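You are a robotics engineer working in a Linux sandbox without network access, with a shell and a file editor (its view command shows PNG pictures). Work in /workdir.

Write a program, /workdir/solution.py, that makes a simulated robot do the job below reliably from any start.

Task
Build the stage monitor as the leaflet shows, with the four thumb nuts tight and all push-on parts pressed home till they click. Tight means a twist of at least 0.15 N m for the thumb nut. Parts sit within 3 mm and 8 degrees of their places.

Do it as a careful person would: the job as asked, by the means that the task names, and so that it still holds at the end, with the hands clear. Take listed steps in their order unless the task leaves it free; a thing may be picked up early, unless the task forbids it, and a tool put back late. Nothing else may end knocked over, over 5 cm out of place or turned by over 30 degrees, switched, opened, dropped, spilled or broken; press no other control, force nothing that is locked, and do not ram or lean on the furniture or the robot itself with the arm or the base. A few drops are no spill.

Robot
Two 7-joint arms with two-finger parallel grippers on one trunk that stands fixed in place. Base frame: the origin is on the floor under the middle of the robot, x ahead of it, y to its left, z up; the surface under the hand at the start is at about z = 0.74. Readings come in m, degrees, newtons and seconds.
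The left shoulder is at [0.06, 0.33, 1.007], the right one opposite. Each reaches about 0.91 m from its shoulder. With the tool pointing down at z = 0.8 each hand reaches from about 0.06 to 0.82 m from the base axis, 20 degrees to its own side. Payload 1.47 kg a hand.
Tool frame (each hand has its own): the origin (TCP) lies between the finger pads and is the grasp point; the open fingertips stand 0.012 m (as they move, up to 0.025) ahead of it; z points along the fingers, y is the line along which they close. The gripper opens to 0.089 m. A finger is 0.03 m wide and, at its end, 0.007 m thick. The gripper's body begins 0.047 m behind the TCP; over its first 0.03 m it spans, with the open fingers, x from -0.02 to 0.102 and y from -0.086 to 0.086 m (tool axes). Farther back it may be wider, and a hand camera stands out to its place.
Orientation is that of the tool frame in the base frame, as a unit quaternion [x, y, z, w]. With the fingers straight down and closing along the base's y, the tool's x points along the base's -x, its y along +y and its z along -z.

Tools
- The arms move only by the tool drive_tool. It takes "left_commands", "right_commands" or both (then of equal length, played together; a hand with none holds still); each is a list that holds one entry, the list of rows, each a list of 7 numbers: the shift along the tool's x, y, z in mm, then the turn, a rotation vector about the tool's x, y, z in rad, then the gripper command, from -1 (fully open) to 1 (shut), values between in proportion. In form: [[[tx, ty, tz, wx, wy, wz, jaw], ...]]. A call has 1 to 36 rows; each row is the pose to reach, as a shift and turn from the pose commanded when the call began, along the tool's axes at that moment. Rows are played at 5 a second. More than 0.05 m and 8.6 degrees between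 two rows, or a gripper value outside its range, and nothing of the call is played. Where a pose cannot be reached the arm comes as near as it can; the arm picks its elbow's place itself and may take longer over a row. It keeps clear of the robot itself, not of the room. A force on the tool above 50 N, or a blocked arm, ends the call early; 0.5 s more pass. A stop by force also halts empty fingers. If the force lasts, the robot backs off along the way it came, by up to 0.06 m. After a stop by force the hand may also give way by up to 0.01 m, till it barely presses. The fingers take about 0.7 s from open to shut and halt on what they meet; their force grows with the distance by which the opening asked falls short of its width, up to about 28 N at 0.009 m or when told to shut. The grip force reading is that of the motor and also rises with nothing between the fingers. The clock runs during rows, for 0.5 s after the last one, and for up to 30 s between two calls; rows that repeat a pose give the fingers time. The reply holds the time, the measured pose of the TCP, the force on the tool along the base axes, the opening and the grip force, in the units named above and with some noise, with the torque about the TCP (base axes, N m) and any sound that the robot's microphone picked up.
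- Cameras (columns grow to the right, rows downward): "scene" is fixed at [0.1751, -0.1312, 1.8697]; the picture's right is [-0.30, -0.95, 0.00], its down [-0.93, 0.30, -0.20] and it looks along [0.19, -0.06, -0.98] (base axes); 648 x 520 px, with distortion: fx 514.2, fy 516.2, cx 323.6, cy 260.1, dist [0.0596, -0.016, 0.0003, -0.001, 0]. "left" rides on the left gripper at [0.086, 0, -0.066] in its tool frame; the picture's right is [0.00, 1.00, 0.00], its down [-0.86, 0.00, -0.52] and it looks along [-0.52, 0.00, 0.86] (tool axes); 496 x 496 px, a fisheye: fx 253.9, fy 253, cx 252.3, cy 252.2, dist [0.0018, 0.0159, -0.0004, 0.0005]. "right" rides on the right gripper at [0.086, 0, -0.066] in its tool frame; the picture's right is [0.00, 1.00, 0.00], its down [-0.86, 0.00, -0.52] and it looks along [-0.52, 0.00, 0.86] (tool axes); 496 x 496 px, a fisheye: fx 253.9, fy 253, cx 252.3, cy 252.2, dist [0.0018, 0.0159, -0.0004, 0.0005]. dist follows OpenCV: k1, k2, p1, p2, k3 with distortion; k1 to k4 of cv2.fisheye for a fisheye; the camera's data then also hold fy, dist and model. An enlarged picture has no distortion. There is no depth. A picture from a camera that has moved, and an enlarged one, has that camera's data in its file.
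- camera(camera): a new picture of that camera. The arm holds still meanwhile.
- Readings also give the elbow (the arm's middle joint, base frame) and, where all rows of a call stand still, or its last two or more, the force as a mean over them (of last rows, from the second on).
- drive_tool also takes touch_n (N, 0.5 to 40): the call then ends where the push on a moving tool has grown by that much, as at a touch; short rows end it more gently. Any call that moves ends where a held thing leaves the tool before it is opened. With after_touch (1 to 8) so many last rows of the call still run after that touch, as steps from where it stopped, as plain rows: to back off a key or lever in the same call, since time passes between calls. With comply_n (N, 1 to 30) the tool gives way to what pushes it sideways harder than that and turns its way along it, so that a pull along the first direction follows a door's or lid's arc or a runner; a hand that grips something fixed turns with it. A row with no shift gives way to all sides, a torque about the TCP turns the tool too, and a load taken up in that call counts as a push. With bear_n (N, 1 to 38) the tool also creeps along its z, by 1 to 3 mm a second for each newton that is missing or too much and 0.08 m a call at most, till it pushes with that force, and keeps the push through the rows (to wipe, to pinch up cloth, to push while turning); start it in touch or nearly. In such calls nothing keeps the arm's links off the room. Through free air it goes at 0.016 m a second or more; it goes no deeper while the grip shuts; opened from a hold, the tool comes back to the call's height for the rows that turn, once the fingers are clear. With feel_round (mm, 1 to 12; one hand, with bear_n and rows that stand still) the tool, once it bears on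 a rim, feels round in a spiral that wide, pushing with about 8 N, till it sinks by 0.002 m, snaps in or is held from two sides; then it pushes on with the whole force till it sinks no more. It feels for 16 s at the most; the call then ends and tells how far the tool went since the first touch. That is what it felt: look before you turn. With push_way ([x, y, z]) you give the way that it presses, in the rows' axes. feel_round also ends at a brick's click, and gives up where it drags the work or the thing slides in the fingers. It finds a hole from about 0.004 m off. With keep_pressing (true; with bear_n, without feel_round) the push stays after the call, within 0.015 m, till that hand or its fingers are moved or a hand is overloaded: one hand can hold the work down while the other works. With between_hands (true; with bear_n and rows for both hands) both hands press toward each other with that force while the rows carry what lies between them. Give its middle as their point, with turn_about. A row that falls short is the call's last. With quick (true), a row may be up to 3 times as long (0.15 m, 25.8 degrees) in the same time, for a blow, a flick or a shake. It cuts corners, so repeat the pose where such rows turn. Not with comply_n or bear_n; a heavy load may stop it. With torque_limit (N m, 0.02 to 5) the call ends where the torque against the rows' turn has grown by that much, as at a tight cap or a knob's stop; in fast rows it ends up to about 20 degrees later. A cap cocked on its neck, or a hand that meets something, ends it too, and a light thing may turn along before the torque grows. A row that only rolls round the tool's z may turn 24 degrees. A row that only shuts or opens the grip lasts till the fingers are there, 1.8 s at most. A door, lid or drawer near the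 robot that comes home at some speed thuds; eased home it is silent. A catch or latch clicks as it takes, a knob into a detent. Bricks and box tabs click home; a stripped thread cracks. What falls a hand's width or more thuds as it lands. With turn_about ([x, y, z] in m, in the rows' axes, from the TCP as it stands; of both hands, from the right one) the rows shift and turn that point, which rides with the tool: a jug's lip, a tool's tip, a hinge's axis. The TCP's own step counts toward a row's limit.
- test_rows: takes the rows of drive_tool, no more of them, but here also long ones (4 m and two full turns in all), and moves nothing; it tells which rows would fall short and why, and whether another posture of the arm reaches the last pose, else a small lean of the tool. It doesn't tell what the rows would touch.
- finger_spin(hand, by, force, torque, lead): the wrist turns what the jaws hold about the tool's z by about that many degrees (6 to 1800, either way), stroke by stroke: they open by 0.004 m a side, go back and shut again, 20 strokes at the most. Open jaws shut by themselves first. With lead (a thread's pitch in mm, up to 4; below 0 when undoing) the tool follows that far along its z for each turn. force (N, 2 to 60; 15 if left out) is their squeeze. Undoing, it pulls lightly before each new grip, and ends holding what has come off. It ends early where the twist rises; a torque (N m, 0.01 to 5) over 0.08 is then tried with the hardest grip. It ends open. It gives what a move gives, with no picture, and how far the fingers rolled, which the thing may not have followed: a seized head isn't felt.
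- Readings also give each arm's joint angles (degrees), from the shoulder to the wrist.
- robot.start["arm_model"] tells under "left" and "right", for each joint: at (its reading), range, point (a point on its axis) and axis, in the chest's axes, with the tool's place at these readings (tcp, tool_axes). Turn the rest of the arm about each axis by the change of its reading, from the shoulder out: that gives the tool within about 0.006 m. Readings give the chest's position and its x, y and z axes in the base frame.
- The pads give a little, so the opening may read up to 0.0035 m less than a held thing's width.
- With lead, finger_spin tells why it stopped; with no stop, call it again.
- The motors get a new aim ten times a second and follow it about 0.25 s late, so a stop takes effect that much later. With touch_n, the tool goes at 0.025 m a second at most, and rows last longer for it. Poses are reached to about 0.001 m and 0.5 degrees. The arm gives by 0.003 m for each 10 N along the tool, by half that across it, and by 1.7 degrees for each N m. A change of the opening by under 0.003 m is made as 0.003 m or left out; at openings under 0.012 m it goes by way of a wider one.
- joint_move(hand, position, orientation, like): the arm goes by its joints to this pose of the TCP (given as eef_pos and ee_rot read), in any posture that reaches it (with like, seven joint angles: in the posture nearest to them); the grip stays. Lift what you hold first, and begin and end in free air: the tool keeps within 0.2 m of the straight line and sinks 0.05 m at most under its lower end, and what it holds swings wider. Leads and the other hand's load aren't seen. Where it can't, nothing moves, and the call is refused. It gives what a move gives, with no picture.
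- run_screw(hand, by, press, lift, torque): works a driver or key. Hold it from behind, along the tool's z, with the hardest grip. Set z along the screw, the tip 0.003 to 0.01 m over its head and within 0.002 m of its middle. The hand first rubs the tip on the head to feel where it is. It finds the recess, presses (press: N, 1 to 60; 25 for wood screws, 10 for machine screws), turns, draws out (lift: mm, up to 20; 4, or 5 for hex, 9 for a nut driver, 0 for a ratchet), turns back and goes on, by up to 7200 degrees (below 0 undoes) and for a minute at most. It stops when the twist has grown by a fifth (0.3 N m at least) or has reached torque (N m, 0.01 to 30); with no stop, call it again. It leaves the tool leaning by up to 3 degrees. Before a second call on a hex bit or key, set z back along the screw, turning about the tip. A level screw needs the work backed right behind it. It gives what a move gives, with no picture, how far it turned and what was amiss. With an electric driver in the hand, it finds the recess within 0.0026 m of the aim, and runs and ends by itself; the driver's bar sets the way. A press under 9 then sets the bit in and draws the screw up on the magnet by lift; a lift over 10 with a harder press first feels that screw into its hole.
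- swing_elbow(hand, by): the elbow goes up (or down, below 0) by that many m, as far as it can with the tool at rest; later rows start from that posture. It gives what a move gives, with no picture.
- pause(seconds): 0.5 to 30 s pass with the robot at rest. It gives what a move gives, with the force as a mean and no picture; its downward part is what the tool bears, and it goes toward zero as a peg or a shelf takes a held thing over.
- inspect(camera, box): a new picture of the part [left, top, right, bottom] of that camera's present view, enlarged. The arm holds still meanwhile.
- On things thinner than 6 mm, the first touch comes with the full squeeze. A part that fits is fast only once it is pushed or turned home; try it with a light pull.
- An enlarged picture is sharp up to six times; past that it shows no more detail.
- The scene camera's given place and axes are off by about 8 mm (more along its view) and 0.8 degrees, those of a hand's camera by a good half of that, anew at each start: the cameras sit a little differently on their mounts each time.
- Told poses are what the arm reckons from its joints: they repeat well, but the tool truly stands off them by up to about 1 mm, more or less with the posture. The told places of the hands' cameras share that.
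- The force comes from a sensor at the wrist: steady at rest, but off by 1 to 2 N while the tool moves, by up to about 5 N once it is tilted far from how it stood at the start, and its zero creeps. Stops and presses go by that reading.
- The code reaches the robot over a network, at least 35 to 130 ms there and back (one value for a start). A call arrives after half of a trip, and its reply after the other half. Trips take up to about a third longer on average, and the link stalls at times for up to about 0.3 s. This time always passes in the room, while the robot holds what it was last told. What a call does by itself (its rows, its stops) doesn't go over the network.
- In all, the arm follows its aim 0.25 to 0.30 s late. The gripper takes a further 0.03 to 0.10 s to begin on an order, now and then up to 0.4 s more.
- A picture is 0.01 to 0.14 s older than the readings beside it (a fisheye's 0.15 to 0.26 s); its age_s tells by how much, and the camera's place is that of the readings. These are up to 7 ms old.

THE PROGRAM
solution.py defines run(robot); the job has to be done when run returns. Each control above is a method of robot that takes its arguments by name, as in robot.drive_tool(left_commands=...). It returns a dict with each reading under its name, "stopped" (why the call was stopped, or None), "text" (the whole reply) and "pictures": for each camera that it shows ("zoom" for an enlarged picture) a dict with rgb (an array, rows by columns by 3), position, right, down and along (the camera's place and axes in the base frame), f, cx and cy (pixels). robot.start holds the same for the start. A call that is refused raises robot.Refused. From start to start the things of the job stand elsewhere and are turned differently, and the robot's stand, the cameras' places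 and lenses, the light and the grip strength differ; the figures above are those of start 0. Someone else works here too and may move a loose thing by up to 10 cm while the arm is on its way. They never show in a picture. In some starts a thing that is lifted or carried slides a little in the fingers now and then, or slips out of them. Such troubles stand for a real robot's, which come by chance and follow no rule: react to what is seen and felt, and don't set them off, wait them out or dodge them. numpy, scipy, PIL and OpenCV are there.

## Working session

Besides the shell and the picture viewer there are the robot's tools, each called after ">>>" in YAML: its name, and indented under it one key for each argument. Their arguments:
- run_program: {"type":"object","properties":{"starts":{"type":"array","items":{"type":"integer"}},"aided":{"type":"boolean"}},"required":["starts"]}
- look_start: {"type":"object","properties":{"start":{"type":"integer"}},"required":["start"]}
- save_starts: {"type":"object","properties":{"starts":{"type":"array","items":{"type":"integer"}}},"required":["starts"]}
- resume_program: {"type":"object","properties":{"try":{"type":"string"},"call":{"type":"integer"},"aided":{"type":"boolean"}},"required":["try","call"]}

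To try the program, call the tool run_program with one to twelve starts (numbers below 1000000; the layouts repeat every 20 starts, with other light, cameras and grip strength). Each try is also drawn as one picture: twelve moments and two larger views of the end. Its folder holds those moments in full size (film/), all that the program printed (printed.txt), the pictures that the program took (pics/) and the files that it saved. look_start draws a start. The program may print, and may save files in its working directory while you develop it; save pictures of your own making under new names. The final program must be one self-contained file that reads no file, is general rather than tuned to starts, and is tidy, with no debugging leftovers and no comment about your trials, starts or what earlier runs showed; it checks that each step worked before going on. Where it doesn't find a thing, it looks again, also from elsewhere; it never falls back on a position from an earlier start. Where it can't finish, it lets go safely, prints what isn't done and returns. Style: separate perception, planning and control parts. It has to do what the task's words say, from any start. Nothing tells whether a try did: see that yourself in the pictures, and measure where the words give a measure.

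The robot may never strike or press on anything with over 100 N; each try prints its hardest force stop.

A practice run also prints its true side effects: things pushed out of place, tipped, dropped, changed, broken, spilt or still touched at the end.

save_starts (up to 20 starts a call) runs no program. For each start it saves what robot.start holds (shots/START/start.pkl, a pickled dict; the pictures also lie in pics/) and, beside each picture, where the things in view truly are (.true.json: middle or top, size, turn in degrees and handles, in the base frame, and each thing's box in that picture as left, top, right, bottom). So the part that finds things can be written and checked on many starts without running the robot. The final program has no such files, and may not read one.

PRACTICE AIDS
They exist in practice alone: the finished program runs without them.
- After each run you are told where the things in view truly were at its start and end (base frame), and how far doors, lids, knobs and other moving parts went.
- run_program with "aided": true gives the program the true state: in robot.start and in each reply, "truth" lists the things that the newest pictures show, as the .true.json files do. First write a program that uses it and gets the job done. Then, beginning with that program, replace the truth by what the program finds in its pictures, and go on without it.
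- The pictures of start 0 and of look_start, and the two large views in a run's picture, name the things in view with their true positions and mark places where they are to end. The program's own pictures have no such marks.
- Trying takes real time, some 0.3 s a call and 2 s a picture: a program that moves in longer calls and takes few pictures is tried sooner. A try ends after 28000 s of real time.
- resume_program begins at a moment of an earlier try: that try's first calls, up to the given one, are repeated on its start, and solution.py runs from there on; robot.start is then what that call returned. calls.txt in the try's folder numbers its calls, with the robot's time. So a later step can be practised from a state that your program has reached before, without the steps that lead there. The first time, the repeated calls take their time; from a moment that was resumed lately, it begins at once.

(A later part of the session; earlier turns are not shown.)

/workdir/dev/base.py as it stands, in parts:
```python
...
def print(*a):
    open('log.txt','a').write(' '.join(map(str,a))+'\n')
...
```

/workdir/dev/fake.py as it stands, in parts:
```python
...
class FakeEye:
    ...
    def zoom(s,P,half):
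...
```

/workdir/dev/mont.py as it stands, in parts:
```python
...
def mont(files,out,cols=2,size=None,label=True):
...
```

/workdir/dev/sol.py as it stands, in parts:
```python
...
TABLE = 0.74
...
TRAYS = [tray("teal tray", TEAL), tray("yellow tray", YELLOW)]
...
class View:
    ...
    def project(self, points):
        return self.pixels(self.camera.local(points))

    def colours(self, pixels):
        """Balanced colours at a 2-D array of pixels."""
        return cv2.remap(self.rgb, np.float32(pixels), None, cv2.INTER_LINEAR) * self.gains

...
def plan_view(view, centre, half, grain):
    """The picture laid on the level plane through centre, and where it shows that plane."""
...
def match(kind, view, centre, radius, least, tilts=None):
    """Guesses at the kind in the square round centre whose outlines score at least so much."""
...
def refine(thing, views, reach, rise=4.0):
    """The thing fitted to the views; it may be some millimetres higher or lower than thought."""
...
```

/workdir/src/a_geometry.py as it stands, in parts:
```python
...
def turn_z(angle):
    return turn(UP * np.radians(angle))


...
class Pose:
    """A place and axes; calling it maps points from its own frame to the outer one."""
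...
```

```bash
cd /workdir && cat dev/build.sh dev/wrap.py dev/data.py dev/fake.py dev/draw.py dev/exp_collect.py dev/t_show.py dev/mont.py
```

```text
#!/bin/bash
# usage: build.sh [extra files...]  -> solution.py with dev logging
cd /workdir; cat src/*.py "$@" dev/wrap.py > solution.py; cat src/*.py > dev/sol.py; python3 -c "import ast;ast.parse(open('solution.py').read())"


# ---------------------------------------------------------------- dev logging
import pickle as _pk, time as _tm, traceback as _tb
class Logged:
    def __init__(s,r):
        s._r=r;s.start=r.start;s.Refused=r.Refused;s.n=0;s.t=r.start['t'];s.log=[('start',{},s.strip(r.start))];s.f=open('log.txt','w');s.w0=_tm.time();s.notes=[]
        Logged.me=s
    def strip(s,r):
        o={k:v for k,v in r.items() if k!='pictures'}
        o['pictures']={c:{k:v for k,v in p.items() if k!='rgb'} for c,p in r.get('pictures',{}).items()}
        return o
    def say(s,*a): s.f.write('# '+' '.join(map(str,a))+'\n');s.f.flush()
    def note(s,tag,**kw): s.notes.append((s.n,tag,kw))
    def save(s):
        _pk.dump((s.log,s.notes),open('log.pkl','wb'));s.say('wall %.0f sim %.0f calls %d'%(_tm.time()-s.w0,s.t,s.n))
    def __getattr__(s,k):
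        def f(**kw):
            try: r=getattr(s._r,k)(**kw)
            except s.Refused as e:
                s.say('REFUSED',k,str(e)[:300]);raise
            s.n+=1;s.t=r.get('t',s.t);s.log.append((k,kw,s.strip(r)))
            if k not in('camera','inspect'):
                h=kw.get('hand') or ('left' if 'left_commands' in kw else 'right')
                ex=[l[:200] for l in r['text'].split('\n') if not l.startswith(('left_','right_','chest','t:','stops so far','stopped in row','truth')) and 'joints allow' not in l]
                st=r['stopped'];st='' if not st else 'TOUCH' if 'changed' in st else st[:110]
                R=Rotation.from_quat(r[h+'_ee_rot']).as_matrix() if h+'_ee_rot' in r else None
                if R is not None: s.f.write('%d %.0f %s %s p %s h%.0f t%.0f F %s gap %.1f %s %s %s\n'%(s.n,s.t,h[0],k[:5],np.round(np.array(r[h+'_eef_pos'])*1e3,1).tolist(),bearing(R[:,0]),angle_between(R[:,2],-UP),np.round(r[h+'_contact_force']).astype(int).tolist(),r[h+'_finger_gap']*1e3,{a:b for a,b in kw.items() if a not in('hand','position','orientation','like','left_commands','right_commands')} or '',st,ex or ''));s.f.flush()
            return r
        return f
def say(*a): Logged.me.say(*a)
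def note(tag,**kw): Logged.me.note(tag,**kw)
_inner=run
_print=print
def print(*a):
    say('>>',*a)
def run(robot):
    robot=Logged(robot)
    try: _inner(robot)
    except Exception:
        say(_tb.format_exc());_print(_tb.format_exc())
    finally: robot.save()
import pickle,glob,os,numpy as np,cv2
np.set_printoptions(suppress=True,precision=2,linewidth=170)
class Run:
    def __init__(s,d):
        s.d=d;s.log,s.notes=pickle.load(open(d+'/log.pkl','rb'))
        fs=sorted((f for f in glob.glob(d+'/pics/*.png') if not os.path.basename(f).startswith('000')),key=lambda f:int(os.path.basename(f).split('_')[0]))
        s.files=dict(zip([n for n,l in enumerate(s.log) if l[0] in('camera','inspect')],fs))
    def pic(s,n):
        (c,p),=s.log[n][2]['pictures'].items();p=dict(p)
        p['rgb']=cv2.imread(s.files[n])[...,::-1].copy();return p
    def tagged(s,tag,side=None): return [n for n,t,k in s.notes if t==tag and (side is None or k.get('side')==side)]
    def truth(s,n=None):
        g=lambda r:(lambda t:t['things'] if isinstance(t,dict) else t)(r.get('truth') or [])
        if n is not None: return g(s.log[n][2])
        o={}
        for k,a,r in s.log:
            for t in g(r): o[t['name'],tuple(t['centre'])]=t
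        return list(o.values())
def survey(k): return Run(glob.glob('/workdir/runs/01[12]_start%d'%k)[0])
from data import *
from draw import *
from mont import mont
cal=pickle.load(open('/workdir/dev/cal.pkl','rb'))
class FakeEye:
    def __init__(s,k,side,j):
        r=survey(k);s.m,p,R,s.g=cal[k][side];n=r.tagged('survey',side)[j];cnt=9 if side=='right' else 4
        s.V=[View(r.pic(i),.0889,s.m,s.g) for i in range(n,n+cnt+1)];s.cab=Pose(p,R);s.wide=s.V[0];s.pic=r.pic(n+1);s.run=r;s.n=0
    def zoom(s,P,half):
        s.n+=1
        q=s.wide.camera.local(P);f=min(248/(half/q[2]*np.linalg.norm(q)/q[2]),1100)
        pic=dict(s.pic,f=f,cx=248-f*q[0]/q[2],cy=248-f*q[1]/q[2]);pic.pop('fy',0)
        u,v=np.meshgrid(np.arange(496),np.arange(496));d=np.dstack([(u-pic['cx'])/f,(v-pic['cy'])/f,u*0+1.])
        out=np.zeros((496,496,3),np.uint8)
        for V in s.V[1:]+s.V[:1]:
            if V is s.V[0]:
                ok=out.max(-1)==0
                if ok.any(): out[ok]=cv2.remap(V.rgb,np.float32(V.pixels(d)),None,cv2.INTER_LINEAR)[ok]
            else:
                a=V.focal[0]/f;M=np.array([[a,0,V.centre[0]-a*pic['cx']],[0,a,V.centre[1]-a*pic['cy']]])
                x=M[0,0]*np.arange(496)+M[0,2];y=M[1,1]*np.arange(496)+M[1,2];ok=((y>1)&(y<494))[:,None]&((x>1)&(x<494))
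                if ok.any(): out[ok]=cv2.warpAffine(V.rgb,M,(496,496),flags=cv2.INTER_LINEAR|cv2.WARP_INVERSE_MAP)[ok]
        pic['rgb']=out;return View(pic,.0889,s.m,s.g)
NAMES={'woofer gasket':GASKET,'yellow-cone woofer':WOOFER,'dome tweeter':TWEETER,'port tube':TUBE,'thumb nut':NUT,'tweeter horn':HORN,'guard bar':BAR,'rubber bumper':BUMPER,'level knob':KNOB,'red fuse':FUSE}
from sol import *
def overlay(v,patches,pose,fingers=False,up=1):
    im=np.clip(v.rgb*v.gains,0,255).astype(np.uint8)
    im=cv2.resize(im,None,fx=up,fy=up,interpolation=cv2.INTER_CUBIC)
    def dots(uv,c):
        for p in (uv+.5)*up-.5:
            if abs(p).max()<5000: cv2.circle(im,tuple(np.round(p*16).astype(int)),10,c,-1,cv2.LINE_AA,4)
    for p in patches:
        P,_=outline(p.pieces,pose.local(v.camera.p),.0012,p.behind);q=v.camera.local(pose(P));ok=v.unhidden(q)
        dots(v.pixels(q[ok]),(255,0,255))
    if fingers:
        P,_=outline(finger_pieces(v.gap),v.tool.local(v.camera.p),.002);dots(v.project(v.tool(P)),(255,255,0))
    return im
def find_cab(v):
    res=.003;o=np.array([.15,-.7,.84])
    im=v.ortho(o,[res,0,0],[0,res,0],260,300)
    w=(im[...,0]-im[...,2])/(im.sum(-1)+60)
    w=np.clip(w,0,.15)
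    best=(-9,)
    g=(np.mgrid[:131,:131][::-1].transpose(1,2,0)-65)*res*1e3
    for yaw in range(-180,180,3):
        q=g@turn_z(yaw)[:2,:2]
        t=(abs(q[...,0])<95)&(abs(q[...,1])<150);m=(abs(q[...,0])<115)&(abs(q[...,1])<170)
        for x,y,r in [(0,62,49),(0,-60,20),(62,-82,16),(-62,-82,16)]: t&=np.hypot(q[...,0]-x,q[...,1]-y)>r
        t=(t-t[m].mean())*m
        s=cv2.matchTemplate(w,t.astype(np.float32),cv2.TM_CCORR)/(t*t).sum()
        _,mx,_,at=cv2.minMaxLoc(s)
        if mx>best[0]: best=(mx,yaw,o[:2]+(np.array(at)+65)*res)
    return best
def run(robot):
    K={s:Kinematics(robot.start,s) for s in('left','right')}
    def jm(side,pose):
        q=K[side].posture(pose)
        pivot=pose.at_height(.8).p;ax=np.cross(unit((pivot-K[side].points[0])*[1,1,0]),UP);p0=pose
        for lean in (8,16,24,32,40):
            if q is not None: break
            R=turn(ax*np.radians(lean));pose=Pose(pivot+R@(p0.p-pivot),R@p0.R);q=K[side].posture(pose)
        if q is None: say('no posture',pose.p,pose.heading);return
        robot.joint_move(hand=side,position=pose.p.tolist(),orientation=Rotation.from_matrix(pose.R).as_quat().tolist(),like=q.tolist())
    def shot(side,tag,still=True):
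        if still: robot.pause(seconds=.5)
        p=robot.camera(camera=side)['pictures'][side];note(tag,side=side);return View(p)
    def tiles(side,v,c,n,size,z,tag):
        for i in range(n[0]):
            for j in range(n[1]):
                m=np.r_[c+(np.array([i,j])-(np.array(n)-1)/2)*size,z]
                uv=v.project(m+np.array([[1,1,0],[1,-1,0],[-1,1,0],[-1,-1,0]])*size/2)
                h=np.ptp(uv,axis=0).max()/2+3;cc=np.clip((uv.max(0)+uv.min(0))/2,h,496-h)
                robot.inspect(camera=side,box=[int(x) for x in(*(cc-h),*(cc+h))]);note(tag,side=side)
    jm('left',Pose([.32,.15,1.05],facing(180)))
    jm('right',Pose([.5,-.25,1.1],facing(180)))
    v=shot('right','overview');sc,yaw,c=find_cab(v);say('cab',sc,yaw,c);note('cab',c=c,yaw=yaw)
    def calib(side):
        for h,z in((180,1.05),(-90,.98),(0,1.05),(90,.98),(45,1.0),(-135,1.0)):
            R=facing(h);jm(side,Pose(np.r_[c,z]-R[:,0]*.02,R));v=shot(side,'calib');tiles(side,v,c,(1,2),.17,.84,'calibz')
    calib('right')
    m=c+[0,-.37]
    for h in(180,-90,0):
        R=facing(h);jm('right',Pose(np.r_[m,1.05]-R[:,0]*.02,R));v=shot('right','survey');tiles('right',v,m,(3,3),.17,.75,'surveyz')
    jm('right',Pose([.32,c[1]-.42,1.05],facing(180)))
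    calib('left')
    m=c+[-.02,.3]
    for h in(180,-90):
        R=facing(h);jm('left',Pose(np.r_[m,1.05]-R[:,0]*.02,R));v=shot('left','survey');tiles('left',v,m,(2,2),.2,.75,'surveyz')
from fake import *
R=pickle.load(open('/tmp/ver.pkl','rb'));K={k.name:k for k in LEAFLET_ORDER+[FUSE_BLOCK,BAR_STAND]}
ims=[]
for n,ks in(('port tube',(6,1,17,13)),('fuse',(1,0,3,8,18,10,2,17)),('fuse block',(1,6)),('bar stand',(1,16)),('guard bar',(4,6,0,2))):
    for k in ks:
        c=[r for r in R if r[0]==n and r[1]==k and r[2]] or [r for r in R if r[0]==n and r[1]==k]
        r=min(c,key=lambda r:r[6]);kind=K[n];P=Pose(r[8],r[9])(kind.middle)
        if (n,k)==('guard bar',2): P=np.array([.507,.237,.752])
        e=FakeEye(k,'left' if 'bar' in n else 'right',0);v=e.zoom(P,kind.size+.015)
        t=identify(kind,v,np.r_[P[:2],.745],.015)
        im=overlay(v,kind.patches,t.pose);cv2.putText(im,'%d s%.2f t%.0f z%.0f'%(k,t.support,t.tilt,t.pose(kind.corners)[:,2].min()*1e3),(5,30),0,1,(255,255,255),2);ims.append(im)
mont(ims,'/tmp/m.png',5,300)
import sys
from PIL import Image, ImageDraw
def mont(files,out,cols=2,size=None,label=True):
    ims=[Image.open(f).convert('RGB') if isinstance(f,str) else Image.fromarray(f) for f in files]
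    if size: ims=[i.resize((size,int(i.height*size/i.width)),Image.LANCZOS) for i in ims]
    w=max(i.width for i in ims);h=max(i.height for i in ims)
    rows=(len(ims)+cols-1)//cols
    M=Image.new('RGB',(w*cols,h*rows))
    for k,i in enumerate(ims):
        if label and isinstance(files[k],str): ImageDraw.Draw(i).text((3,3),files[k].split('/')[-1],fill=(255,255,0))
        M.paste(i,((k%cols)*w,(k//cols)*h))
    M.save(out)
if __name__=='__main__':
    mont(sys.argv[4:],sys.argv[1],int(sys.argv[2]),int(sys.argv[3]) or None)
```

```bash
cd /workdir && cat dev/base.py && ls runs/009_start12 runs/009_start12/film && ls shots/0 shots/0/pics && python3 - <<'E'
import json
d=json.load(open('shots/0/pics/000_scene.true.json'))
for t in (d['things'] if isinstance(d,dict) else d): print(t)
E
```

```text
import numpy as np, pickle, time
from scipy.spatial.transform import Rotation as Rot
def down(yaw,tilt=0,roll=0):
    c,s=np.cos(np.radians(yaw)),np.sin(np.radians(yaw))
    return np.array([[c,s,0],[s,-c,0],[0,0,-1.]])@Rot.from_euler('yx',[tilt,roll],degrees=True).as_matrix()
def box_at(pic,P,half):
    q=np.array([pic['right'],pic['down'],pic['along']])@(np.array(P)-pic['position'])
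    th=np.arctan2(np.hypot(q[0],q[1]),q[2]); u=q[:2]/np.hypot(q[0],q[1])*th*(1+.0018*th**2+.0159*th**4)*253.5+252.2
    h=half/np.linalg.norm(q)*254
    return [int(np.clip(v,0,496)) for v in (u[0]-h,u[1]-h,u[0]+h,u[1]+h)]
class Arm:
    def __init__(s,robot,side):
        s.robot=robot;s.side=side;s.upd(robot.start);s.jaw=-1;s.cp=s.p;s.cR=s.R;s.log=[]
    def upd(s,r):
        s.r=r
        s.p=np.array(r[s.side+'_eef_pos']);s.R=Rot.from_quat(r[s.side+'_ee_rot']).as_matrix()
    def rows(s,p,R,step=0.04,astep=8,hold=0):
        d=s.cR.T@(np.array(p)-s.cp); w=Rot.from_matrix(s.cR.T@R).as_rotvec()
        n=min(36-hold,max(1,int(np.ceil(max(np.linalg.norm(d)/step,np.degrees(np.linalg.norm(w))/astep)))))
        return [[*(1000*d*min(k,n)/n),*(w*min(k,n)/n),s.jaw] for k in range(1,n+1+hold)]
    def drive(s,rows,**kw):
        r=s.robot.drive_tool(**{s.side+'_commands':[[[float(x) for x in q] for q in rows]]},**kw); s.upd(r)
        return r
    def go(s,p,R=None,step=0.04,astep=8,hold=0,**kw):
        R=s.cR if R is None else R
        r=s.drive(s.rows(p,R,step,astep,hold),**kw)
        s.cp,s.cR=(s.p,s.R) if r['stopped'] else (np.array(p),R)
        s.show('go',p,R)
        return r
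    def show(s,tag,p,R):
        r=s.r
        print(s.side[0],tag,np.round(p,4),'err',np.round(1000*(s.p-p),1),np.round(np.degrees(Rot.from_matrix(s.R@R.T).as_rotvec()),2),r['stopped'],r['t'],'F',r[s.side+'_contact_force'],'gap',r[s.side+'_finger_gap'],np.round(r[s.side+'_joint angles']).astype(int))
    def wait(s,t=0.5):
        s.upd(s.robot.pause(seconds=t));s.show('  wait',s.cp,s.cR)
    def shot(s,tag,zooms=()):
        pic=s.robot.camera(camera=s.side)['pictures'][s.side]
        zs=[s.robot.inspect(camera=s.side,box=box_at(pic,P,h))['pictures']['zoom'] for P,h in zooms]
        s.log.append(dict(tag=tag,pic=pic,zooms=zs,r={k:v for k,v in s.r.items() if k!='pictures'}))
def print(*a):
    open('log.txt','a').write(' '.join(map(str,a))+'\n')
class Kin:
    def __init__(s,m):
        s.at=np.array(m['at']);s.pt=np.array(m['point'])+[0,0,1.007];s.ax=np.array(m['axis']);s.ax/=np.linalg.norm(s.ax,axis=1)[:,None]
        s.tcp=np.array(m['tcp'])+[0,0,1.007];s.R=Rot.from_matrix(np.array(m['tool_axes']).T).as_matrix();s.rng=np.array(m['range'])
    def fk(s,q):
        Rs=Rot.from_rotvec(s.ax*np.radians(q-s.at)[:,None]).as_matrix()
        R=np.eye(3);t=np.zeros(3);P=[];A=[]
        for i in range(7):
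            P.append(R@s.pt[i]+t);A.append(R@s.ax[i]);t=t+R@(s.pt[i]-Rs[i]@s.pt[i]);R=R@Rs[i]
        return R@s.tcp+t,R@s.R,np.array(P),np.array(A)
    def ik(s,p,R,q):
        q=np.array(q,float);fr=[0,1,3,4,5,6]
        for _ in range(60):
            a,B,P,A=s.fk(q);e=np.r_[p-a,.3*Rot.from_matrix(R@B.T).as_rotvec()]
            if np.linalg.norm(e)<1e-5: break
            J=np.r_[np.cross(A,a-P).T,.3*A.T][:,fr]
            d=np.degrees(J.T@np.linalg.solve(J@J.T+1e-4*np.eye(6),e));q[fr]+=d*min(1,25/abs(d).max())
        else: return None
        return (q+180)%360-180
def tip(gap): return 0.012+np.sqrt(.055**2-(.035465-(.0889-gap)/2)**2)-.042039
class Hand(Arm):
    def __init__(s,robot,side):
        Arm.__init__(s,robot,side);s.kin=Kin(robot.start['arm_model'][side]);s.seen=set(robot.start)
    def upd(s,r):
        Arm.upd(s,r)
        ex=[l for l in r['text'].split('\n') if not l.startswith(('left_','right_','chest','t:')) and 'joints allow' not in l]
        if ex: print('   >>',ex)
    def posture(s,p,R,j3=0):
        sg=1 if s.side=='right' else -1
        sh=s.kin.pt[0];w=p-R[:,2]*.2;az=np.degrees(np.arctan2(w[1]-sh[1],w[0]-sh[0]));h=np.degrees(np.arctan2(R[1,0],R[0,0]))
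        return s.kin.ik(np.array(p),R,[sg*az-j3,0,j3,110,0,70,(sg*(az-h)+180)%360-180])
    def jm(s,p,R,j3=0):
        q=s.posture(np.array(p),R,j3);print('   like',q.round())
        r=s.robot.joint_move(hand=s.side,position=list(map(float,p)),orientation=list(map(float,Rot.from_matrix(R).as_quat())),like=list(map(float,q)))
        s.upd(r);s.cp,s.cR=np.array(p),R;s.show('jm',p,R)
    def gap(s,g):
        s.jaw=float(np.clip(1-2*g/.0889,-1,1));s.drive([[0,0,0,0,0,0,s.jaw]]*2);print('   gap',g,s.r[s.side+'_finger_gap'],s.r[s.side+'_finger_force'],s.r['t'])
    def dz(s,d,**k): return s.go(s.cp+[0,0,d],**k)
    def z(s,z,**k): return s.go([s.cp[0],s.cp[1],z],**k)
    def pick(s,xy,ztip,w,yaw,margin=.012):
        s.gap(w+margin);s.jm([*xy,.96],down(yaw));s.z(ztip+tip(w)+.03);s.z(ztip+tip(w),step=.01,touch_n=5);s.gap(0);s.z(.96,step=.03)
    def held(s,tag,h=.03): s.shot(tag,[(s.p+s.R[:,2]*.02,h)])
    def press(s,z,steps=(4,15,25,35)):
        for f in steps:
            s.z(z if f==steps[0] else s.cp[2]-.02,step=.002 if f==steps[0] else .001,touch_n=f if f==steps[0] else 10)
class Timed:
    def __init__(s,r): s._r=r;s.start=r.start;s.Refused=r.Refused;s.t=0;s.n=0
    def __getattr__(s,k):
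        def f(**kw):
            t=time.time();r=getattr(s._r,k)(**kw);s.n+=1
            open('wall.txt','a').write('%d %s %.1f sim %.1f %s\n'%(s.n,k,time.time()-t,r.get('t',s.t)-s.t,[a for a in kw if 'commands' not in a] if k=='drive_tool' else ''));s.t=r.get('t',s.t)
            return r
        return f
def best(A,p,R):
    o=[]
    for j3 in range(-60,61,15):
        q=A.posture(np.array(p),R,j3)
        if q is not None:
            m=np.minimum(q-A.kin.rng[:,0],A.kin.rng[:,1]-q).min();o.append((min(m,20)-abs(j3)*.05,j3))
    return max(o)[1]
runs/009_start12:
calls.txt
film
film.png
log.pkl
log.txt
pics
printed.txt
solution.py
wall.txt

runs/009_start12/film:
00_0s.png
01_20s.png
02_37s.png
03_55s.png
04_72s.png
05_90s.png
06_108s.png
07_133s.png
08_158s.png
09_187s.png
10_220s.png
11_247s.png
shots/0:
pics
start.pkl

shots/0/pics:
000_left.json
000_left.png
000_left.true.json
000_right.json
000_right.png
000_right.true.json
000_scene.json
000_scene.png
000_scene.true.json
{'name': 'woofer gasket', 'centre': [0.36, 0.139, 0.755], 'size': [0.114, 0.114, 0.005], 'yaw': -88.0, 'tilt': 0, 'foot_top_z': [0.753, 0.758], 'box': [144, 282, 206, 345]}
{'name': 'yellow-cone woofer', 'centre': [0.542, 0.184, 0.782], 'size': [0.114, 0.114, 0.074], 'yaw': 74.0, 'tilt': 0, 'foot_top_z': [0.745, 0.819], 'box': [98, 235, 154, 264]}
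{'name': 'dome tweeter', 'centre': [0.537, -0.445, 0.763], 'size': [0.05, 0.05, 0.035], 'yaw': -90.0, 'tilt': 0, 'foot_top_z': [0.745, 0.78], 'box': [391, 145, 414, 169]}
{'name': 'port tube', 'centre': [0.561, -0.535, 0.764], 'size': [0.042, 0.042, 0.059], 'yaw': -94.0, 'tilt': 84, 'foot_top_z': [0.74, 0.788], 'box': [420, 128, 451, 148]}
{'name': 'port tube', 'centre': [0.546, -0.609, 0.764], 'size': [0.042, 0.042, 0.059], 'yaw': 167.0, 'tilt': 84, 'foot_top_z': [0.74, 0.788], 'box': [457, 117, 477, 148]}
{'name': 'thumb nut', 'centre': [0.416, -0.473, 0.751], 'size': [0.021, 0.02, 0.013], 'yaw': -49.0, 'tilt': 0, 'foot_top_z': [0.745, 0.758], 'box': [426, 199, 436, 210]}
{'name': 'thumb nut', 'centre': [0.297, -0.553, 0.751], 'size': [0.021, 0.02, 0.013], 'yaw': -41.0, 'tilt': 0, 'foot_top_z': [0.745, 0.758], 'box': [478, 238, 489, 247]}
{'name': 'thumb nut', 'centre': [0.372, -0.562, 0.751], 'size': [0.021, 0.02, 0.013], 'yaw': 29.0, 'tilt': 0, 'foot_top_z': [0.745, 0.758], 'box': [470, 206, 480, 215]}
{'name': 'thumb nut', 'centre': [0.495, -0.547, 0.751], 'size': [0.021, 0.02, 0.013], 'yaw': -12.0, 'tilt': 0, 'foot_top_z': [0.745, 0.758], 'box': [444, 158, 455, 168]}
{'name': 'tweeter horn', 'centre': [0.39, -0.67, 0.752], 'size': [0.058, 0.058, 0.024], 'yaw': -9.0, 'tilt': 0, 'foot_top_z': [0.74, 0.764], 'box': [502, 175, 532, 202]}
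{'name': 'guard bar', 'centre': [0.435, 0.063, 0.751], 'size': [0.014, 0.158, 0.046], 'yaw': 113.0, 'tilt': 94, 'foot_top_z': [0.743, 0.76], 'box': [173, 238, 230, 299]}
{'name': 'guard bar', 'centre': [0.485, 0.002, 0.771], 'size': [0.014, 0.158, 0.046], 'yaw': -88.0, 'tilt': 0, 'foot_top_z': [0.748, 0.794], 'box': [208, 213, 234, 273]}
{'name': 'rubber bumper', 'centre': [0.31, -0.43, 0.753], 'size': [0.022, 0.021, 0.016], 'yaw': -90.0, 'tilt': 0, 'foot_top_z': [0.745, 0.761], 'box': [424, 249, 435, 259]}
{'name': 'rubber bumper', 'centre': [0.31, -0.486, 0.753], 'size': [0.022, 0.021, 0.016], 'yaw': -90.0, 'tilt': 0, 'foot_top_z': [0.745, 0.761], 'box': [447, 241, 458, 252]}
{'name': 'rubber bumper', 'centre': [0.425, -0.563, 0.753], 'size': [0.022, 0.021, 0.016], 'yaw': 146.0, 'tilt': 0, 'foot_top_z': [0.745, 0.761], 'box': [461, 183, 472, 194]}
{'name': 'rubber bumper', 'centre': [0.28, -0.621, 0.753], 'size': [0.022, 0.021, 0.016], 'yaw': -123.0, 'tilt': 0, 'foot_top_z': [0.745, 0.761], 'box': [509, 235, 521, 246]}
```

View /workdir/start0/pics/000_scene.png

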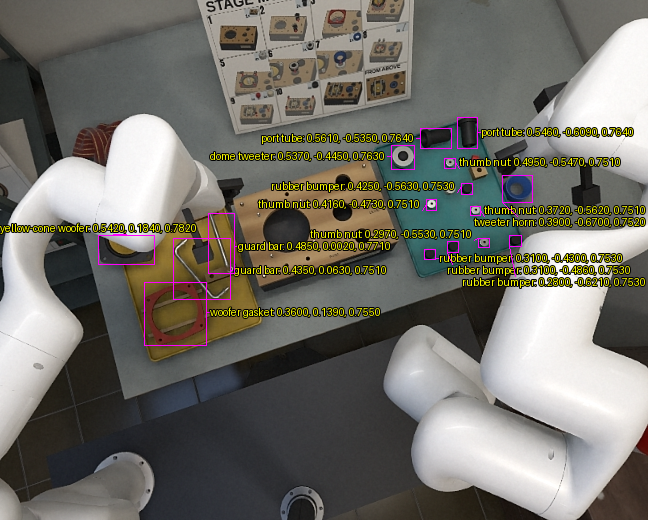

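```bash
cd /workdir/dev && python3 - <<'E'
from fake import *
ims=[]
for k in (0,1,2,6,10,13):
    e=FakeEye(k,'right',0); P=np.r_[e.cab.p[:2]+[-.02,-.34],.745]
    rgb,sh=plan_view(e.zoom(P,.24),P,.24,.001); ims.append(np.clip(rgb,0,255).astype(np.uint8)[::-1])
for k in (0,2,6):
    e=FakeEye(k,'left',0); P=np.r_[e.cab.p[:2]+[-.02,.3],.745]
    rgb,sh=plan_view(e.zoom(P,.24),P,.24,.001); ims.append(np.clip(rgb,0,255).astype(np.uint8)[::-1])
mont(ims,'/tmp/m.png',3,480)
E
```

```text
(no output)
```

View /tmp/m.png

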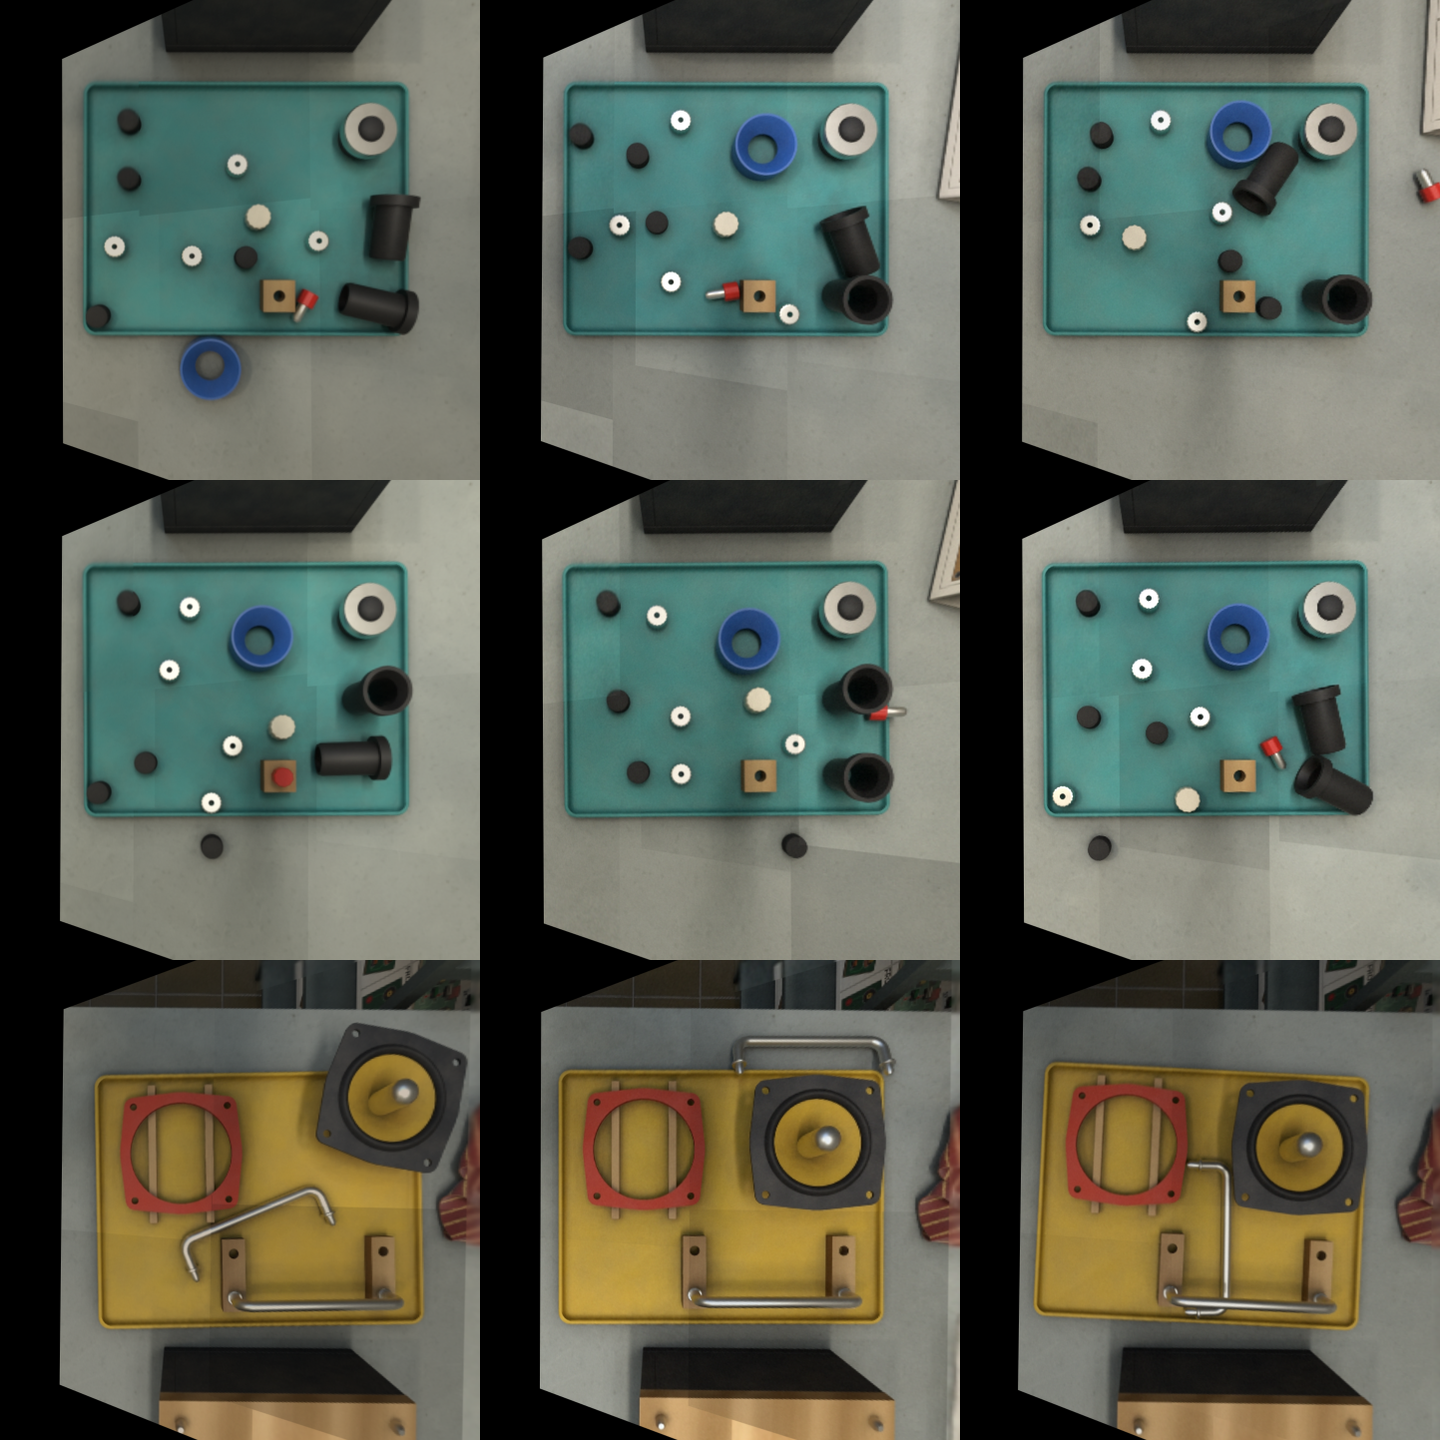

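```bash
cd /workdir/dev && cat > t_tray.py <<'E'
from fake import *
out=[]
for side,kind,off in(('right',TRAYS[0],-.31),('left',TRAYS[1],.3)):
    acc=[]
    for k in range(20):
        e=FakeEye(k,side,0);P=np.r_[e.cab.p[:2]+[-.02,off],TABLE]
        g=match(kind,e.wide,P,.06,.3)[0];v=e.zoom(g.middle,.2);t=refine(g,[v],.008,1.)
        if abs(t.pose.heading)>90: t.pose=t.pose@Pose(R=turn_z(180))
        print(k,kind.name,(t.pose.p-e.cab.p)[:2]*1e3,'%.1f %.2f'%(t.pose.heading,t.support)) if k%4==0 else 0
        x,y=np.meshgrid(np.arange(-340,341)*.0005,np.arange(-270,271)*.0005)
        z=.019 if side=='right' else .016
        acc.append(v.colours(v.project(t.pose(np.dstack([x,y,x*0+z+.004])))))
    m=np.clip(np.median(acc,0),0,255).astype(np.uint8)[::-1].copy()
    for i in range(-160,161,20):
        cv2.line(m,(340+2*i,0),(340+2*i,8),(255,255,255));cv2.putText(m,str(i),(328+2*i,20),0,.35,(255,255,255))
    for i in range(-120,121,20):
        cv2.line(m,(0,270-2*i),(8,270-2*i),(255,255,255));cv2.putText(m,str(i),(10,274-2*i),0,.35,(255,255,255))
    out.append(m)
mont(out,'/tmp/m.png',2)
E
python3 t_tray.py
```

```text
0 teal tray [ -14.76 -309.72] -0.1 0.84
4 teal tray [ -14.42 -310.  ] -0.3 0.84
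8 teal tray [ -14.09 -309.43] -0.4 0.80
12 teal tray [ -15.48 -311.3 ] -0.0 0.89
16 teal tray [ -15.18 -310.15] 0.4 0.90
0 yellow tray [ -1.86 300.51] 0.8 0.75
4 yellow tray [ -5.84 298.76] -0.4 0.71
8 yellow tray [ -9.   299.62] 1.6 0.63
12 yellow tray [-19.76 306.54] -4.4 0.52
16 yellow tray [-14.54 309.96] -0.1 0.77
```

View /tmp/m.png

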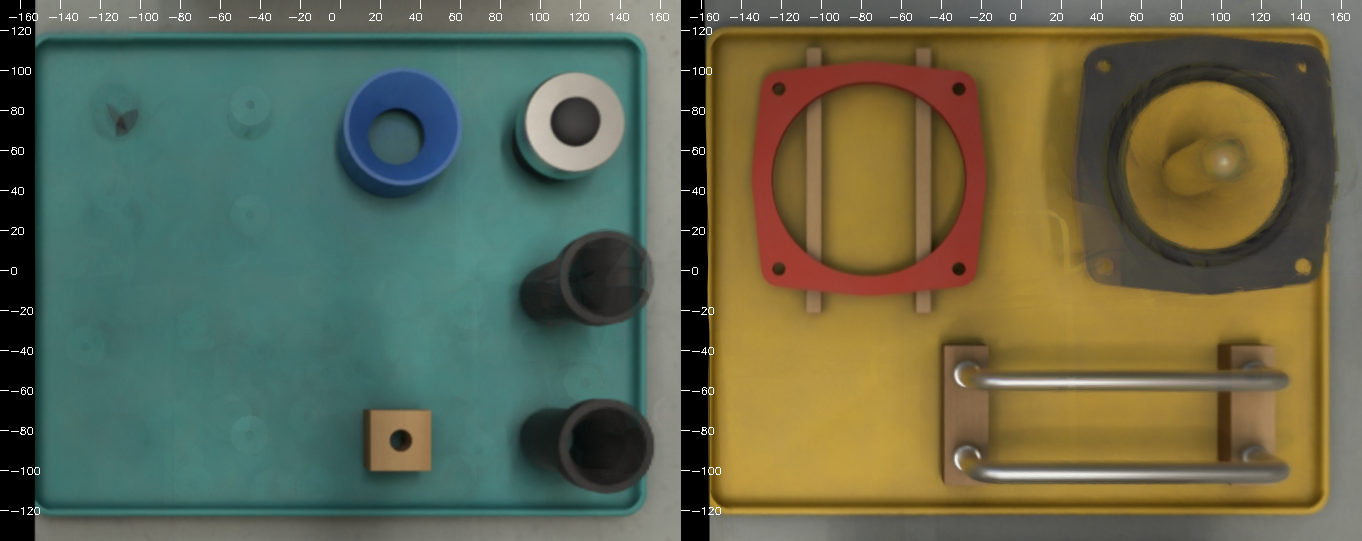

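```bash
cd /workdir && sed -n '/^def run/,$p' runs/009_start12/solution.py | cut -c1-220 | head -70; grep -v "like\|wait" runs/009_start12/log.txt | sed -e 's/\[ */[/g' -e 's/  */ /g' -e 's/the force on the tool changed.*N[^ ]* /TOUCH /' | cut -c1-150 | sed -n '1,200p' | grep -n "TOUCH\|heard\|changed\|#\|---" | cut -c1-170 | head -70
```

```text
def run(robot):
    robot=Timed(robot)
    L=Hand(robot,'left');A=Hand(robot,'right')
    try: job(robot,L,A)
    finally: pickle.dump((A.log,L.log),open('log.pkl','wb'))
def job(robot,L,A):
    c=np.array([0.4408,-0.2049]);C=lambda x,y:c+np.array([x,y])*1e-3
    L.jm([0.35,0.2,1.02],down(-180))
    def put(A,tag,xy,zseat,yaw,w,ztip_bottom,h=.03,steps=(5,15,22,30,38)):
        A.jm([*xy,.96],down(yaw));z=zseat+ztip_bottom+tip(w)
        A.z(z+(.055 if tag=='port' else .025));print('== seat z',tag,z);A.z(z-.01,step=.005,touch_n=steps[0]);press(A,steps[1:])
    def press(A,steps):
        for f in steps: print('F',f);A.dz(-.02,step=.002,touch_n=f)
    def leave(A,tag,w,h=.04):
        A.gap(w+.012);A.z(.96)
    A.pick([.5376,-.6005],.793,.042,-90);put(A,'port',C(62,-82),.84-.047,-90,.042,.048);leave(A,'port',.042)
    A.pick([.5376,-.5255],.793,.042,-90);put(A,'port',C(-62,-82),.84-.047,-90,.042,.048,steps=(5,))
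    A.gap(.054);A.dz(.015);A.gap(.03);press(A,(5,38,38));A.z(.96)
    A.pick([.5375,-.4454],.7635,.05,-180);put(A,'tweeter',C(0,-60),.84-.017,-90,.05,.0185,.04);leave(A,'tweeter',.05)
    A.pick([.4554,-.4456],.755,.058,-180);put(A,'horn',C(0,-60),.84,-90,.058,.01,.05);leave(A,'horn',.058)
    tipp=np.array([0.41716,-0.6382,0.75744]);top=np.array([0.3899,-0.62153,0.75397]);a=(tipp-top)/np.linalg.norm(tipp-top);cap=top+a*.007
    R=down(np.degrees(np.arctan2(-a[1],-a[0])),-25);g=np.array([0,0,tip(.018)-.002]);p=cap-R@g
    A.gap(.028);A.jm(p+[0,0,.15],R,best(A,p,R));A.go(p+[0,0,.02]);A.go(p,step=.005,touch_n=5);A.gap(0);A.dz(.2);A.held('fuse')
    at=R.T@a;ang=np.degrees(np.arccos(at[2]));print('ang',ang,at)
    R2=down(90,ang);print(R2@at)
    p2=np.r_[C(-66,-14),.84+.025]-R2@g
    A.jm(p2+[0,0,.1],R2,best(A,p2,R2));A.go(p2+[0,0,.01],hold=2);A.held('fuse2',.05);robot.camera(camera='scene');print('== seat')
    A.go(p2-[0,0,.02],step=.002,touch_n=4);A.held('fuse3',.05);A.gap(.028);A.go(A.cp-R2[:,2]*.03+[0,0,.02]);A.dz(.1)
    A.gap(0);A.jm([*C(-66,-14),.96],down(-90));A.shot('fusein',[(np.r_[C(-66,-14),.85],.03)]);A.z(.9);print('== seat');A.z(.87,step=.004,touch_n=5);press(A,(15,22,30,38));A.z(.96)
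    A.pick([.4154,-.5225],.750,.023,-90);put(A,'knob',C(0,-124),.842,-90,.023,.005);leave(A,'knob',.023)
    A.pick([.3106,-.5424],.748,.022,-90);put(A,'bumper',C(-79,-134),.84,-90,.022,.003);leave(A,'bumper',.022)
    A.jm([.4,-.55,1.0],down(-90))
    L.pick([.458,.005],.781,.011,-184);put(L,'bar',C(0,39),.84,-180,.011,.024,.08);leave(L,'bar',.011,.09)
11: >> ["stopped in row 14 (right hand): the force on the tool changed by as much as was asked; the commanded pose now lies on the row's line, as far alo
12:r go [0.5028 -0.2869 0.8546] err [0.6 -0.1 9.7] [0. -0.16 -0.16] stopped in row 14 (right hand): the force on the tool changed by as much as was asked
14: >> ["stopped in row 5 (right hand): the force on the tool changed by as much as was asked; the commanded pose now lies on the row's line, as far alon
15:r go [0.5034 -0.287 0.8443] err [0.1 0.1 20. ] [0.08 0.08 0. ] stopped in row 5 (right hand): the force on the tool changed by as much as was asked; t
17: >> ["stopped in row 6 (right hand): the force on the tool changed by as much as was asked; the commanded pose now lies on the row's line, as far alon
18:r go [0.5035 -0.2869 0.8443] err [0. 0. 20.1] [0. 0. 0.] stopped in row 6 (right hand): the force on the tool changed by as much as was asked; the com
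20: >> ["stopped in row 8 (right hand): the force on the tool changed by as much as was asked; the commanded pose now lies on the row's line, as far alon
21:r go [0.5035 -0.2869 0.8444] err [0.3 0.1 19.9] [0. 0. 0.] stopped in row 8 (right hand): the force on the tool changed by as much as was asked; the c
55: >> ['stops so far: 2, the hardest at 50 N', "stopped in row 10 (right hand): the force on the tool changed by as much as was asked; the commanded pos
56:r go [0.3789 -0.2872 0.8578] err [0.7 0.2 7.5] [-0. -0.16 -0. ] stopped in row 10 (right hand): the force on the tool changed by as much as was asked;
58: >> ['stops so far: 2, the hardest at 50 N', "stopped in row 11 (right hand): the force on the tool changed by as much as was asked; the commanded pos
59:r go [0.3796 -0.287 0.8453] err [2.6 0.1 20.1] [-0.08 0.24 0.49] stopped in row 11 (right hand): the force on the tool changed by as much as was asked
61: >> ['stops so far: 2, the hardest at 50 N', "stopped in row 11 (right hand): the force on the tool changed by as much as was asked; the commanded pos
62:r go [0.3822 -0.2869 0.8454] err [5.3 -0.1 20. ] [-0.32 -0.16 -0. ] stopped in row 11 (right hand): the force on the tool changed by as much as was as
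82: >> ['stops so far: 2, the hardest at 50 N', "stopped in row 8 (right hand): the force on the tool changed by as much as was asked; the commanded pose
83:r go [0.4408 -0.2649 0.8541] err [0.4 -0.2 9.2] [0. -0.16 -0.16] stopped in row 8 (right hand): the force on the tool changed by as much as was asked;
85: >> ['stops so far: 2, the hardest at 50 N', "stopped in row 5 (right hand): the force on the tool changed by as much as was asked; the commanded pose
86:r go [0.4412 -0.2651 0.8433] err [0.3 0.1 20. ] [0. 0. 0.] stopped in row 5 (right hand): the force on the tool changed by as much as was asked; the c
88: >> ['stops so far: 2, the hardest at 50 N', "stopped in row 7 (right hand): the force on the tool changed by as much as was asked; the commanded pose
89:r go [0.4415 -0.265 0.8433] err [0. 0. 20.] [0. 0. 0.] stopped in row 7 (right hand): the force on the tool changed by as much as was asked; the comma
91: >> ['stops so far: 2, the hardest at 50 N', "stopped in row 8 (right hand): the force on the tool changed by as much as was asked; the commanded pose
92:r go [0.4415 -0.265 0.8433] err [0.2 0.1 20. ] [0. 0. 0.] stopped in row 8 (right hand): the force on the tool changed by as much as was asked; the co
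94: >> ['stops so far: 2, the hardest at 50 N', "stopped in row 10 (right hand): the force on the tool changed by as much as was asked; the commanded pos
95:r go [0.4417 -0.2649 0.8433] err [0.1 -0.3 20. ] [0. 0.16 0. ] stopped in row 10 (right hand): the force on the tool changed by as much as was asked; 
117: >> ['stops so far: 2, the hardest at 50 N', "stopped in row 8 (right hand): the force on the tool changed by as much as was asked; the commanded pose
118:r go [0.4408 -0.2649 0.8612] err [0.9 -0.1 11.5] [0.08 0.24 -0.16] stopped in row 8 (right hand): the force on the tool changed by as much as was aske
120: >> ['stops so far: 2, the hardest at 50 N', "stopped in row 6 (right hand): the force on the tool changed by as much as was asked; the commanded pose
121:r go [0.4417 -0.265 0.8527] err [-0.1 0. 19.9] [-0. -0.32 -0. ] stopped in row 6 (right hand): the force on the tool changed by as much as was asked; 
123: >> ['stops so far: 2, the hardest at 50 N', "stopped in row 8 (right hand): the force on the tool changed by as much as was asked; the commanded pose
124:r go [0.4416 -0.265 0.8526] err [0. -0.1 20. ] [0. 0. -0.16] stopped in row 8 (right hand): the force on the tool changed by as much as was asked; the
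126: >> ['heard: snap', 'stops so far: 2, the hardest at 50 N', "stopped in row 10 (right hand): the force on the tool changed by as much as was asked; th
127:r go [0.4416 -0.2651 0.8526] err [0.3 0.2 18.6] [0. 0. 0.] stopped in row 10 (right hand): the force on the tool changed by as much as was asked; the 
129: >> ['stops so far: 2, the hardest at 50 N', "stopped in row 11 (right hand): the force on the tool changed by as much as was asked; the commanded pos
130:r go [0.4419 -0.2649 0.8512] err [-0.4 -0.2 19.8] [0. 0. 0.] stopped in row 11 (right hand): the force on the tool changed by as much as was asked; th
141: >> ['stops so far: 2, the hardest at 50 N', "stopped in row 5 (right hand): the force on the tool changed by as much as was asked; the commanded pose
142:r go [0.3876 -0.6201 0.7755] err [-0.7 -0.7 10.3] [0.09 0.02 -0.03] stopped in row 5 (right hand): the force on the tool changed by as much as was ask
154: >> ['stops so far: 2, the hardest at 50 N', "stopped in row 7 (right hand): the force on the tool changed by as much as was asked; the commanded pose
155:r go [0.3748 -0.2406 0.8524] err [0. -0.1 21.4] [-0.08 0. 0. ] stopped in row 7 (right hand): the force on the tool changed by as much as was asked; t
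172: >> ['stops so far: 2, the hardest at 50 N', "stopped in row 8 (right hand): the force on the tool changed by as much as was asked; the commanded pose
173:r go [0.3748 -0.2189 0.85 ] err [0.1 0.3 14.7] [0. -0.16 0.16] stopped in row 8 (right hand): the force on the tool changed by as much as was asked; t
175: >> ['stops so far: 2, the hardest at 50 N', "stopped in row 6 (right hand): the force on the tool changed by as much as was asked; the commanded pose
176:r go [0.3749 -0.2186 0.8447] err [0.3 0.2 20. ] [0. 0. 0.] stopped in row 6 (right hand): the force on the tool changed by as much as was asked; the c
178: >> ['stops so far: 2, the hardest at 50 N', "stopped in row 9 (right hand): the force on the tool changed by as much as was asked; the commanded pose
179:r go [0.3752 -0.2184 0.8447] err [0.1 -0.1 20.1] [-0. 0.16 -0. ] stopped in row 9 (right hand): the force on the tool changed by as much as was asked;
181: >> ['stops so far: 2, the hardest at 50 N', "stopped in row 10 (right hand): the force on the tool changed by as much as was asked; the commanded pos
182:r go [0.3753 -0.2185 0.8448] err [0.2 0.2 20. ] [0. -0.16 0.16] stopped in row 10 (right hand): the force on the tool changed by as much as was asked;
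```

```bash
cd /workdir && python3 - <<'E'
import pickle,numpy as np
np.set_printoptions(suppress=True,precision=3,linewidth=170)
s=pickle.load(open('shots/0/start.pkl','rb'))
print(s.keys())
m=s['arm_model']['right']
for k in m: print(k,np.array(m[k]).round(3).tolist())
log,notes=pickle.load(open('runs/011_start0/log.pkl','rb'))
print(log[1][2].keys()); print(log[1][2]['text'][:1500])
E
```

```text
dict_keys(['stopped', 'text', 't', 'left_eef_pos', 'left_ee_rot', 'left_contact_force', 'left_ft_torque', 'left_finger_gap', 'left_finger_force', 'left_joint angles', 'left_elbow', 'right_eef_pos', 'right_ee_rot', 'right_contact_force', 'right_ft_torque', 'right_finger_gap', 'right_finger_force', 'right_joint angles', 'right_elbow', 'chest position', 'chest axes', 'pictures', 'arm_model'])
at [-55.78, -23.03, 16.09, 112.34, 6.25, 89.89, 139.12]
range [[-175.0, 175.0], [-116.0, 118.0], [-175.0, 175.0], [-3.0, 181.0], [-175.0, 175.0], [-95.0, 178.0], [-175.0, 175.0]]
point [[0.06, -0.33, 0.0], [0.06, -0.33, 0.0], [-0.004, -0.235, 0.27], [0.034, -0.265, 0.289], [0.298, -0.484, 0.366], [0.298, -0.484, 0.366], [0.356, -0.533, 0.269]]
axis [[0.0, 0.0, 1.0], [0.827, 0.562, 0.0], [-0.22, 0.324, 0.92], [0.651, 0.751, -0.108], [0.756, -0.655, -0.002], [0.655, 0.756, 0.0], [0.0, 0.0, -1.0]]Traceback (most recent call last):
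  File "<stdin>", line 6, in <module>
numpy._core._exceptions._UFuncOutputCastingError: Cannot cast ufunc 'multiply' output from dtype('float64') to dtype('bool') with casting rule 'same_kind'
```

```bash
cd /workdir && python3 - <<'E'
import pickle,numpy as np
s=pickle.load(open('shots/0/start.pkl','rb'))
m=s['arm_model']['right']
for k in list(m)[4:]: print(k,m[k])
import re
L=open('runs/009_start12/log.txt').read().split('\n')
print([l for l in L if 'changed by as much' in l][0][:400])
print([l for l in L if '50 N' in l and 'stopped' in l and 'changed' not in l][0][:400])
on=False
for l in L[100:]:
    if l.startswith('=='): print(l[:40])
    if l.startswith('F '): print(l,end=' ')
    if 'snap' in l: print('SNAP',end=' ')
    m=re.match(r'. go \[(.*?)\] err \[(.*?)\].*F (\[.*?\]) gap (\S+)',l)
    if m and 'stopped' in l: print('z %.1f'%(float(m[1].split()[2])*1e3+float(m[2].split()[2])),m[4],end=' | ')
E
```

```text
slides [False, False, False, False, False, False, False]
tcp [0.3555, -0.5333, 0.1189]
tool_axes [[-1.0, 0.001, -0.0002], [0.001, 1.0, 0.0004], [0.0002, 0.0004, -1.0]]
   >> ["stopped in row 14 (right hand): the force on the tool changed by as much as was asked; the commanded pose now lies on the row's line, as far along as the tool got"]
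   >> ['stops so far: 1, the hardest at 50 N', 'stopped in row 10 (right hand): the force on the tool passed its limit at 50 N (the readings are from after the stop); the commanded pose is now the measured one']
z 863.3 0.0499 | == seat z horn 0.8711898958987015
z 872.7 0.0581 | F 15 z 872.6 0.0581 | F 22 z 872.6 0.0581 | F 30 SNAP z 871.2 0.0581 | F 38 z 871.0 0.0581 | z 785.8 0.0285 | == seat
z 873.8 0.0 | == seat
F 15 z 864.7 0.0 | F 22 z 864.7 0.0 | F 30 z 864.8 0.0 | F 38 z 864.8 0.0 | == seat z knob 0.8719034678641212
z 876.0 0.0226 | F 15 z 873.7 0.0226 | F 22 SNAP z 872.3 0.0226 | F 30 z 872.0 0.0226 | F 38 == seat z bumper 0.8679240764695718
z 872.5 0.0207 | F 15 z 868.5 0.0207 | F 22 z 868.5 0.0207 | F 30 z 866.1 0.0207 | F 38 z 866.0 0.0207 | == seat z bar 0.888850477816791
z 897.1 0.0094 | F 15 z 895.1 0.0094 | F 22 F 30 SNAP F 38 
```

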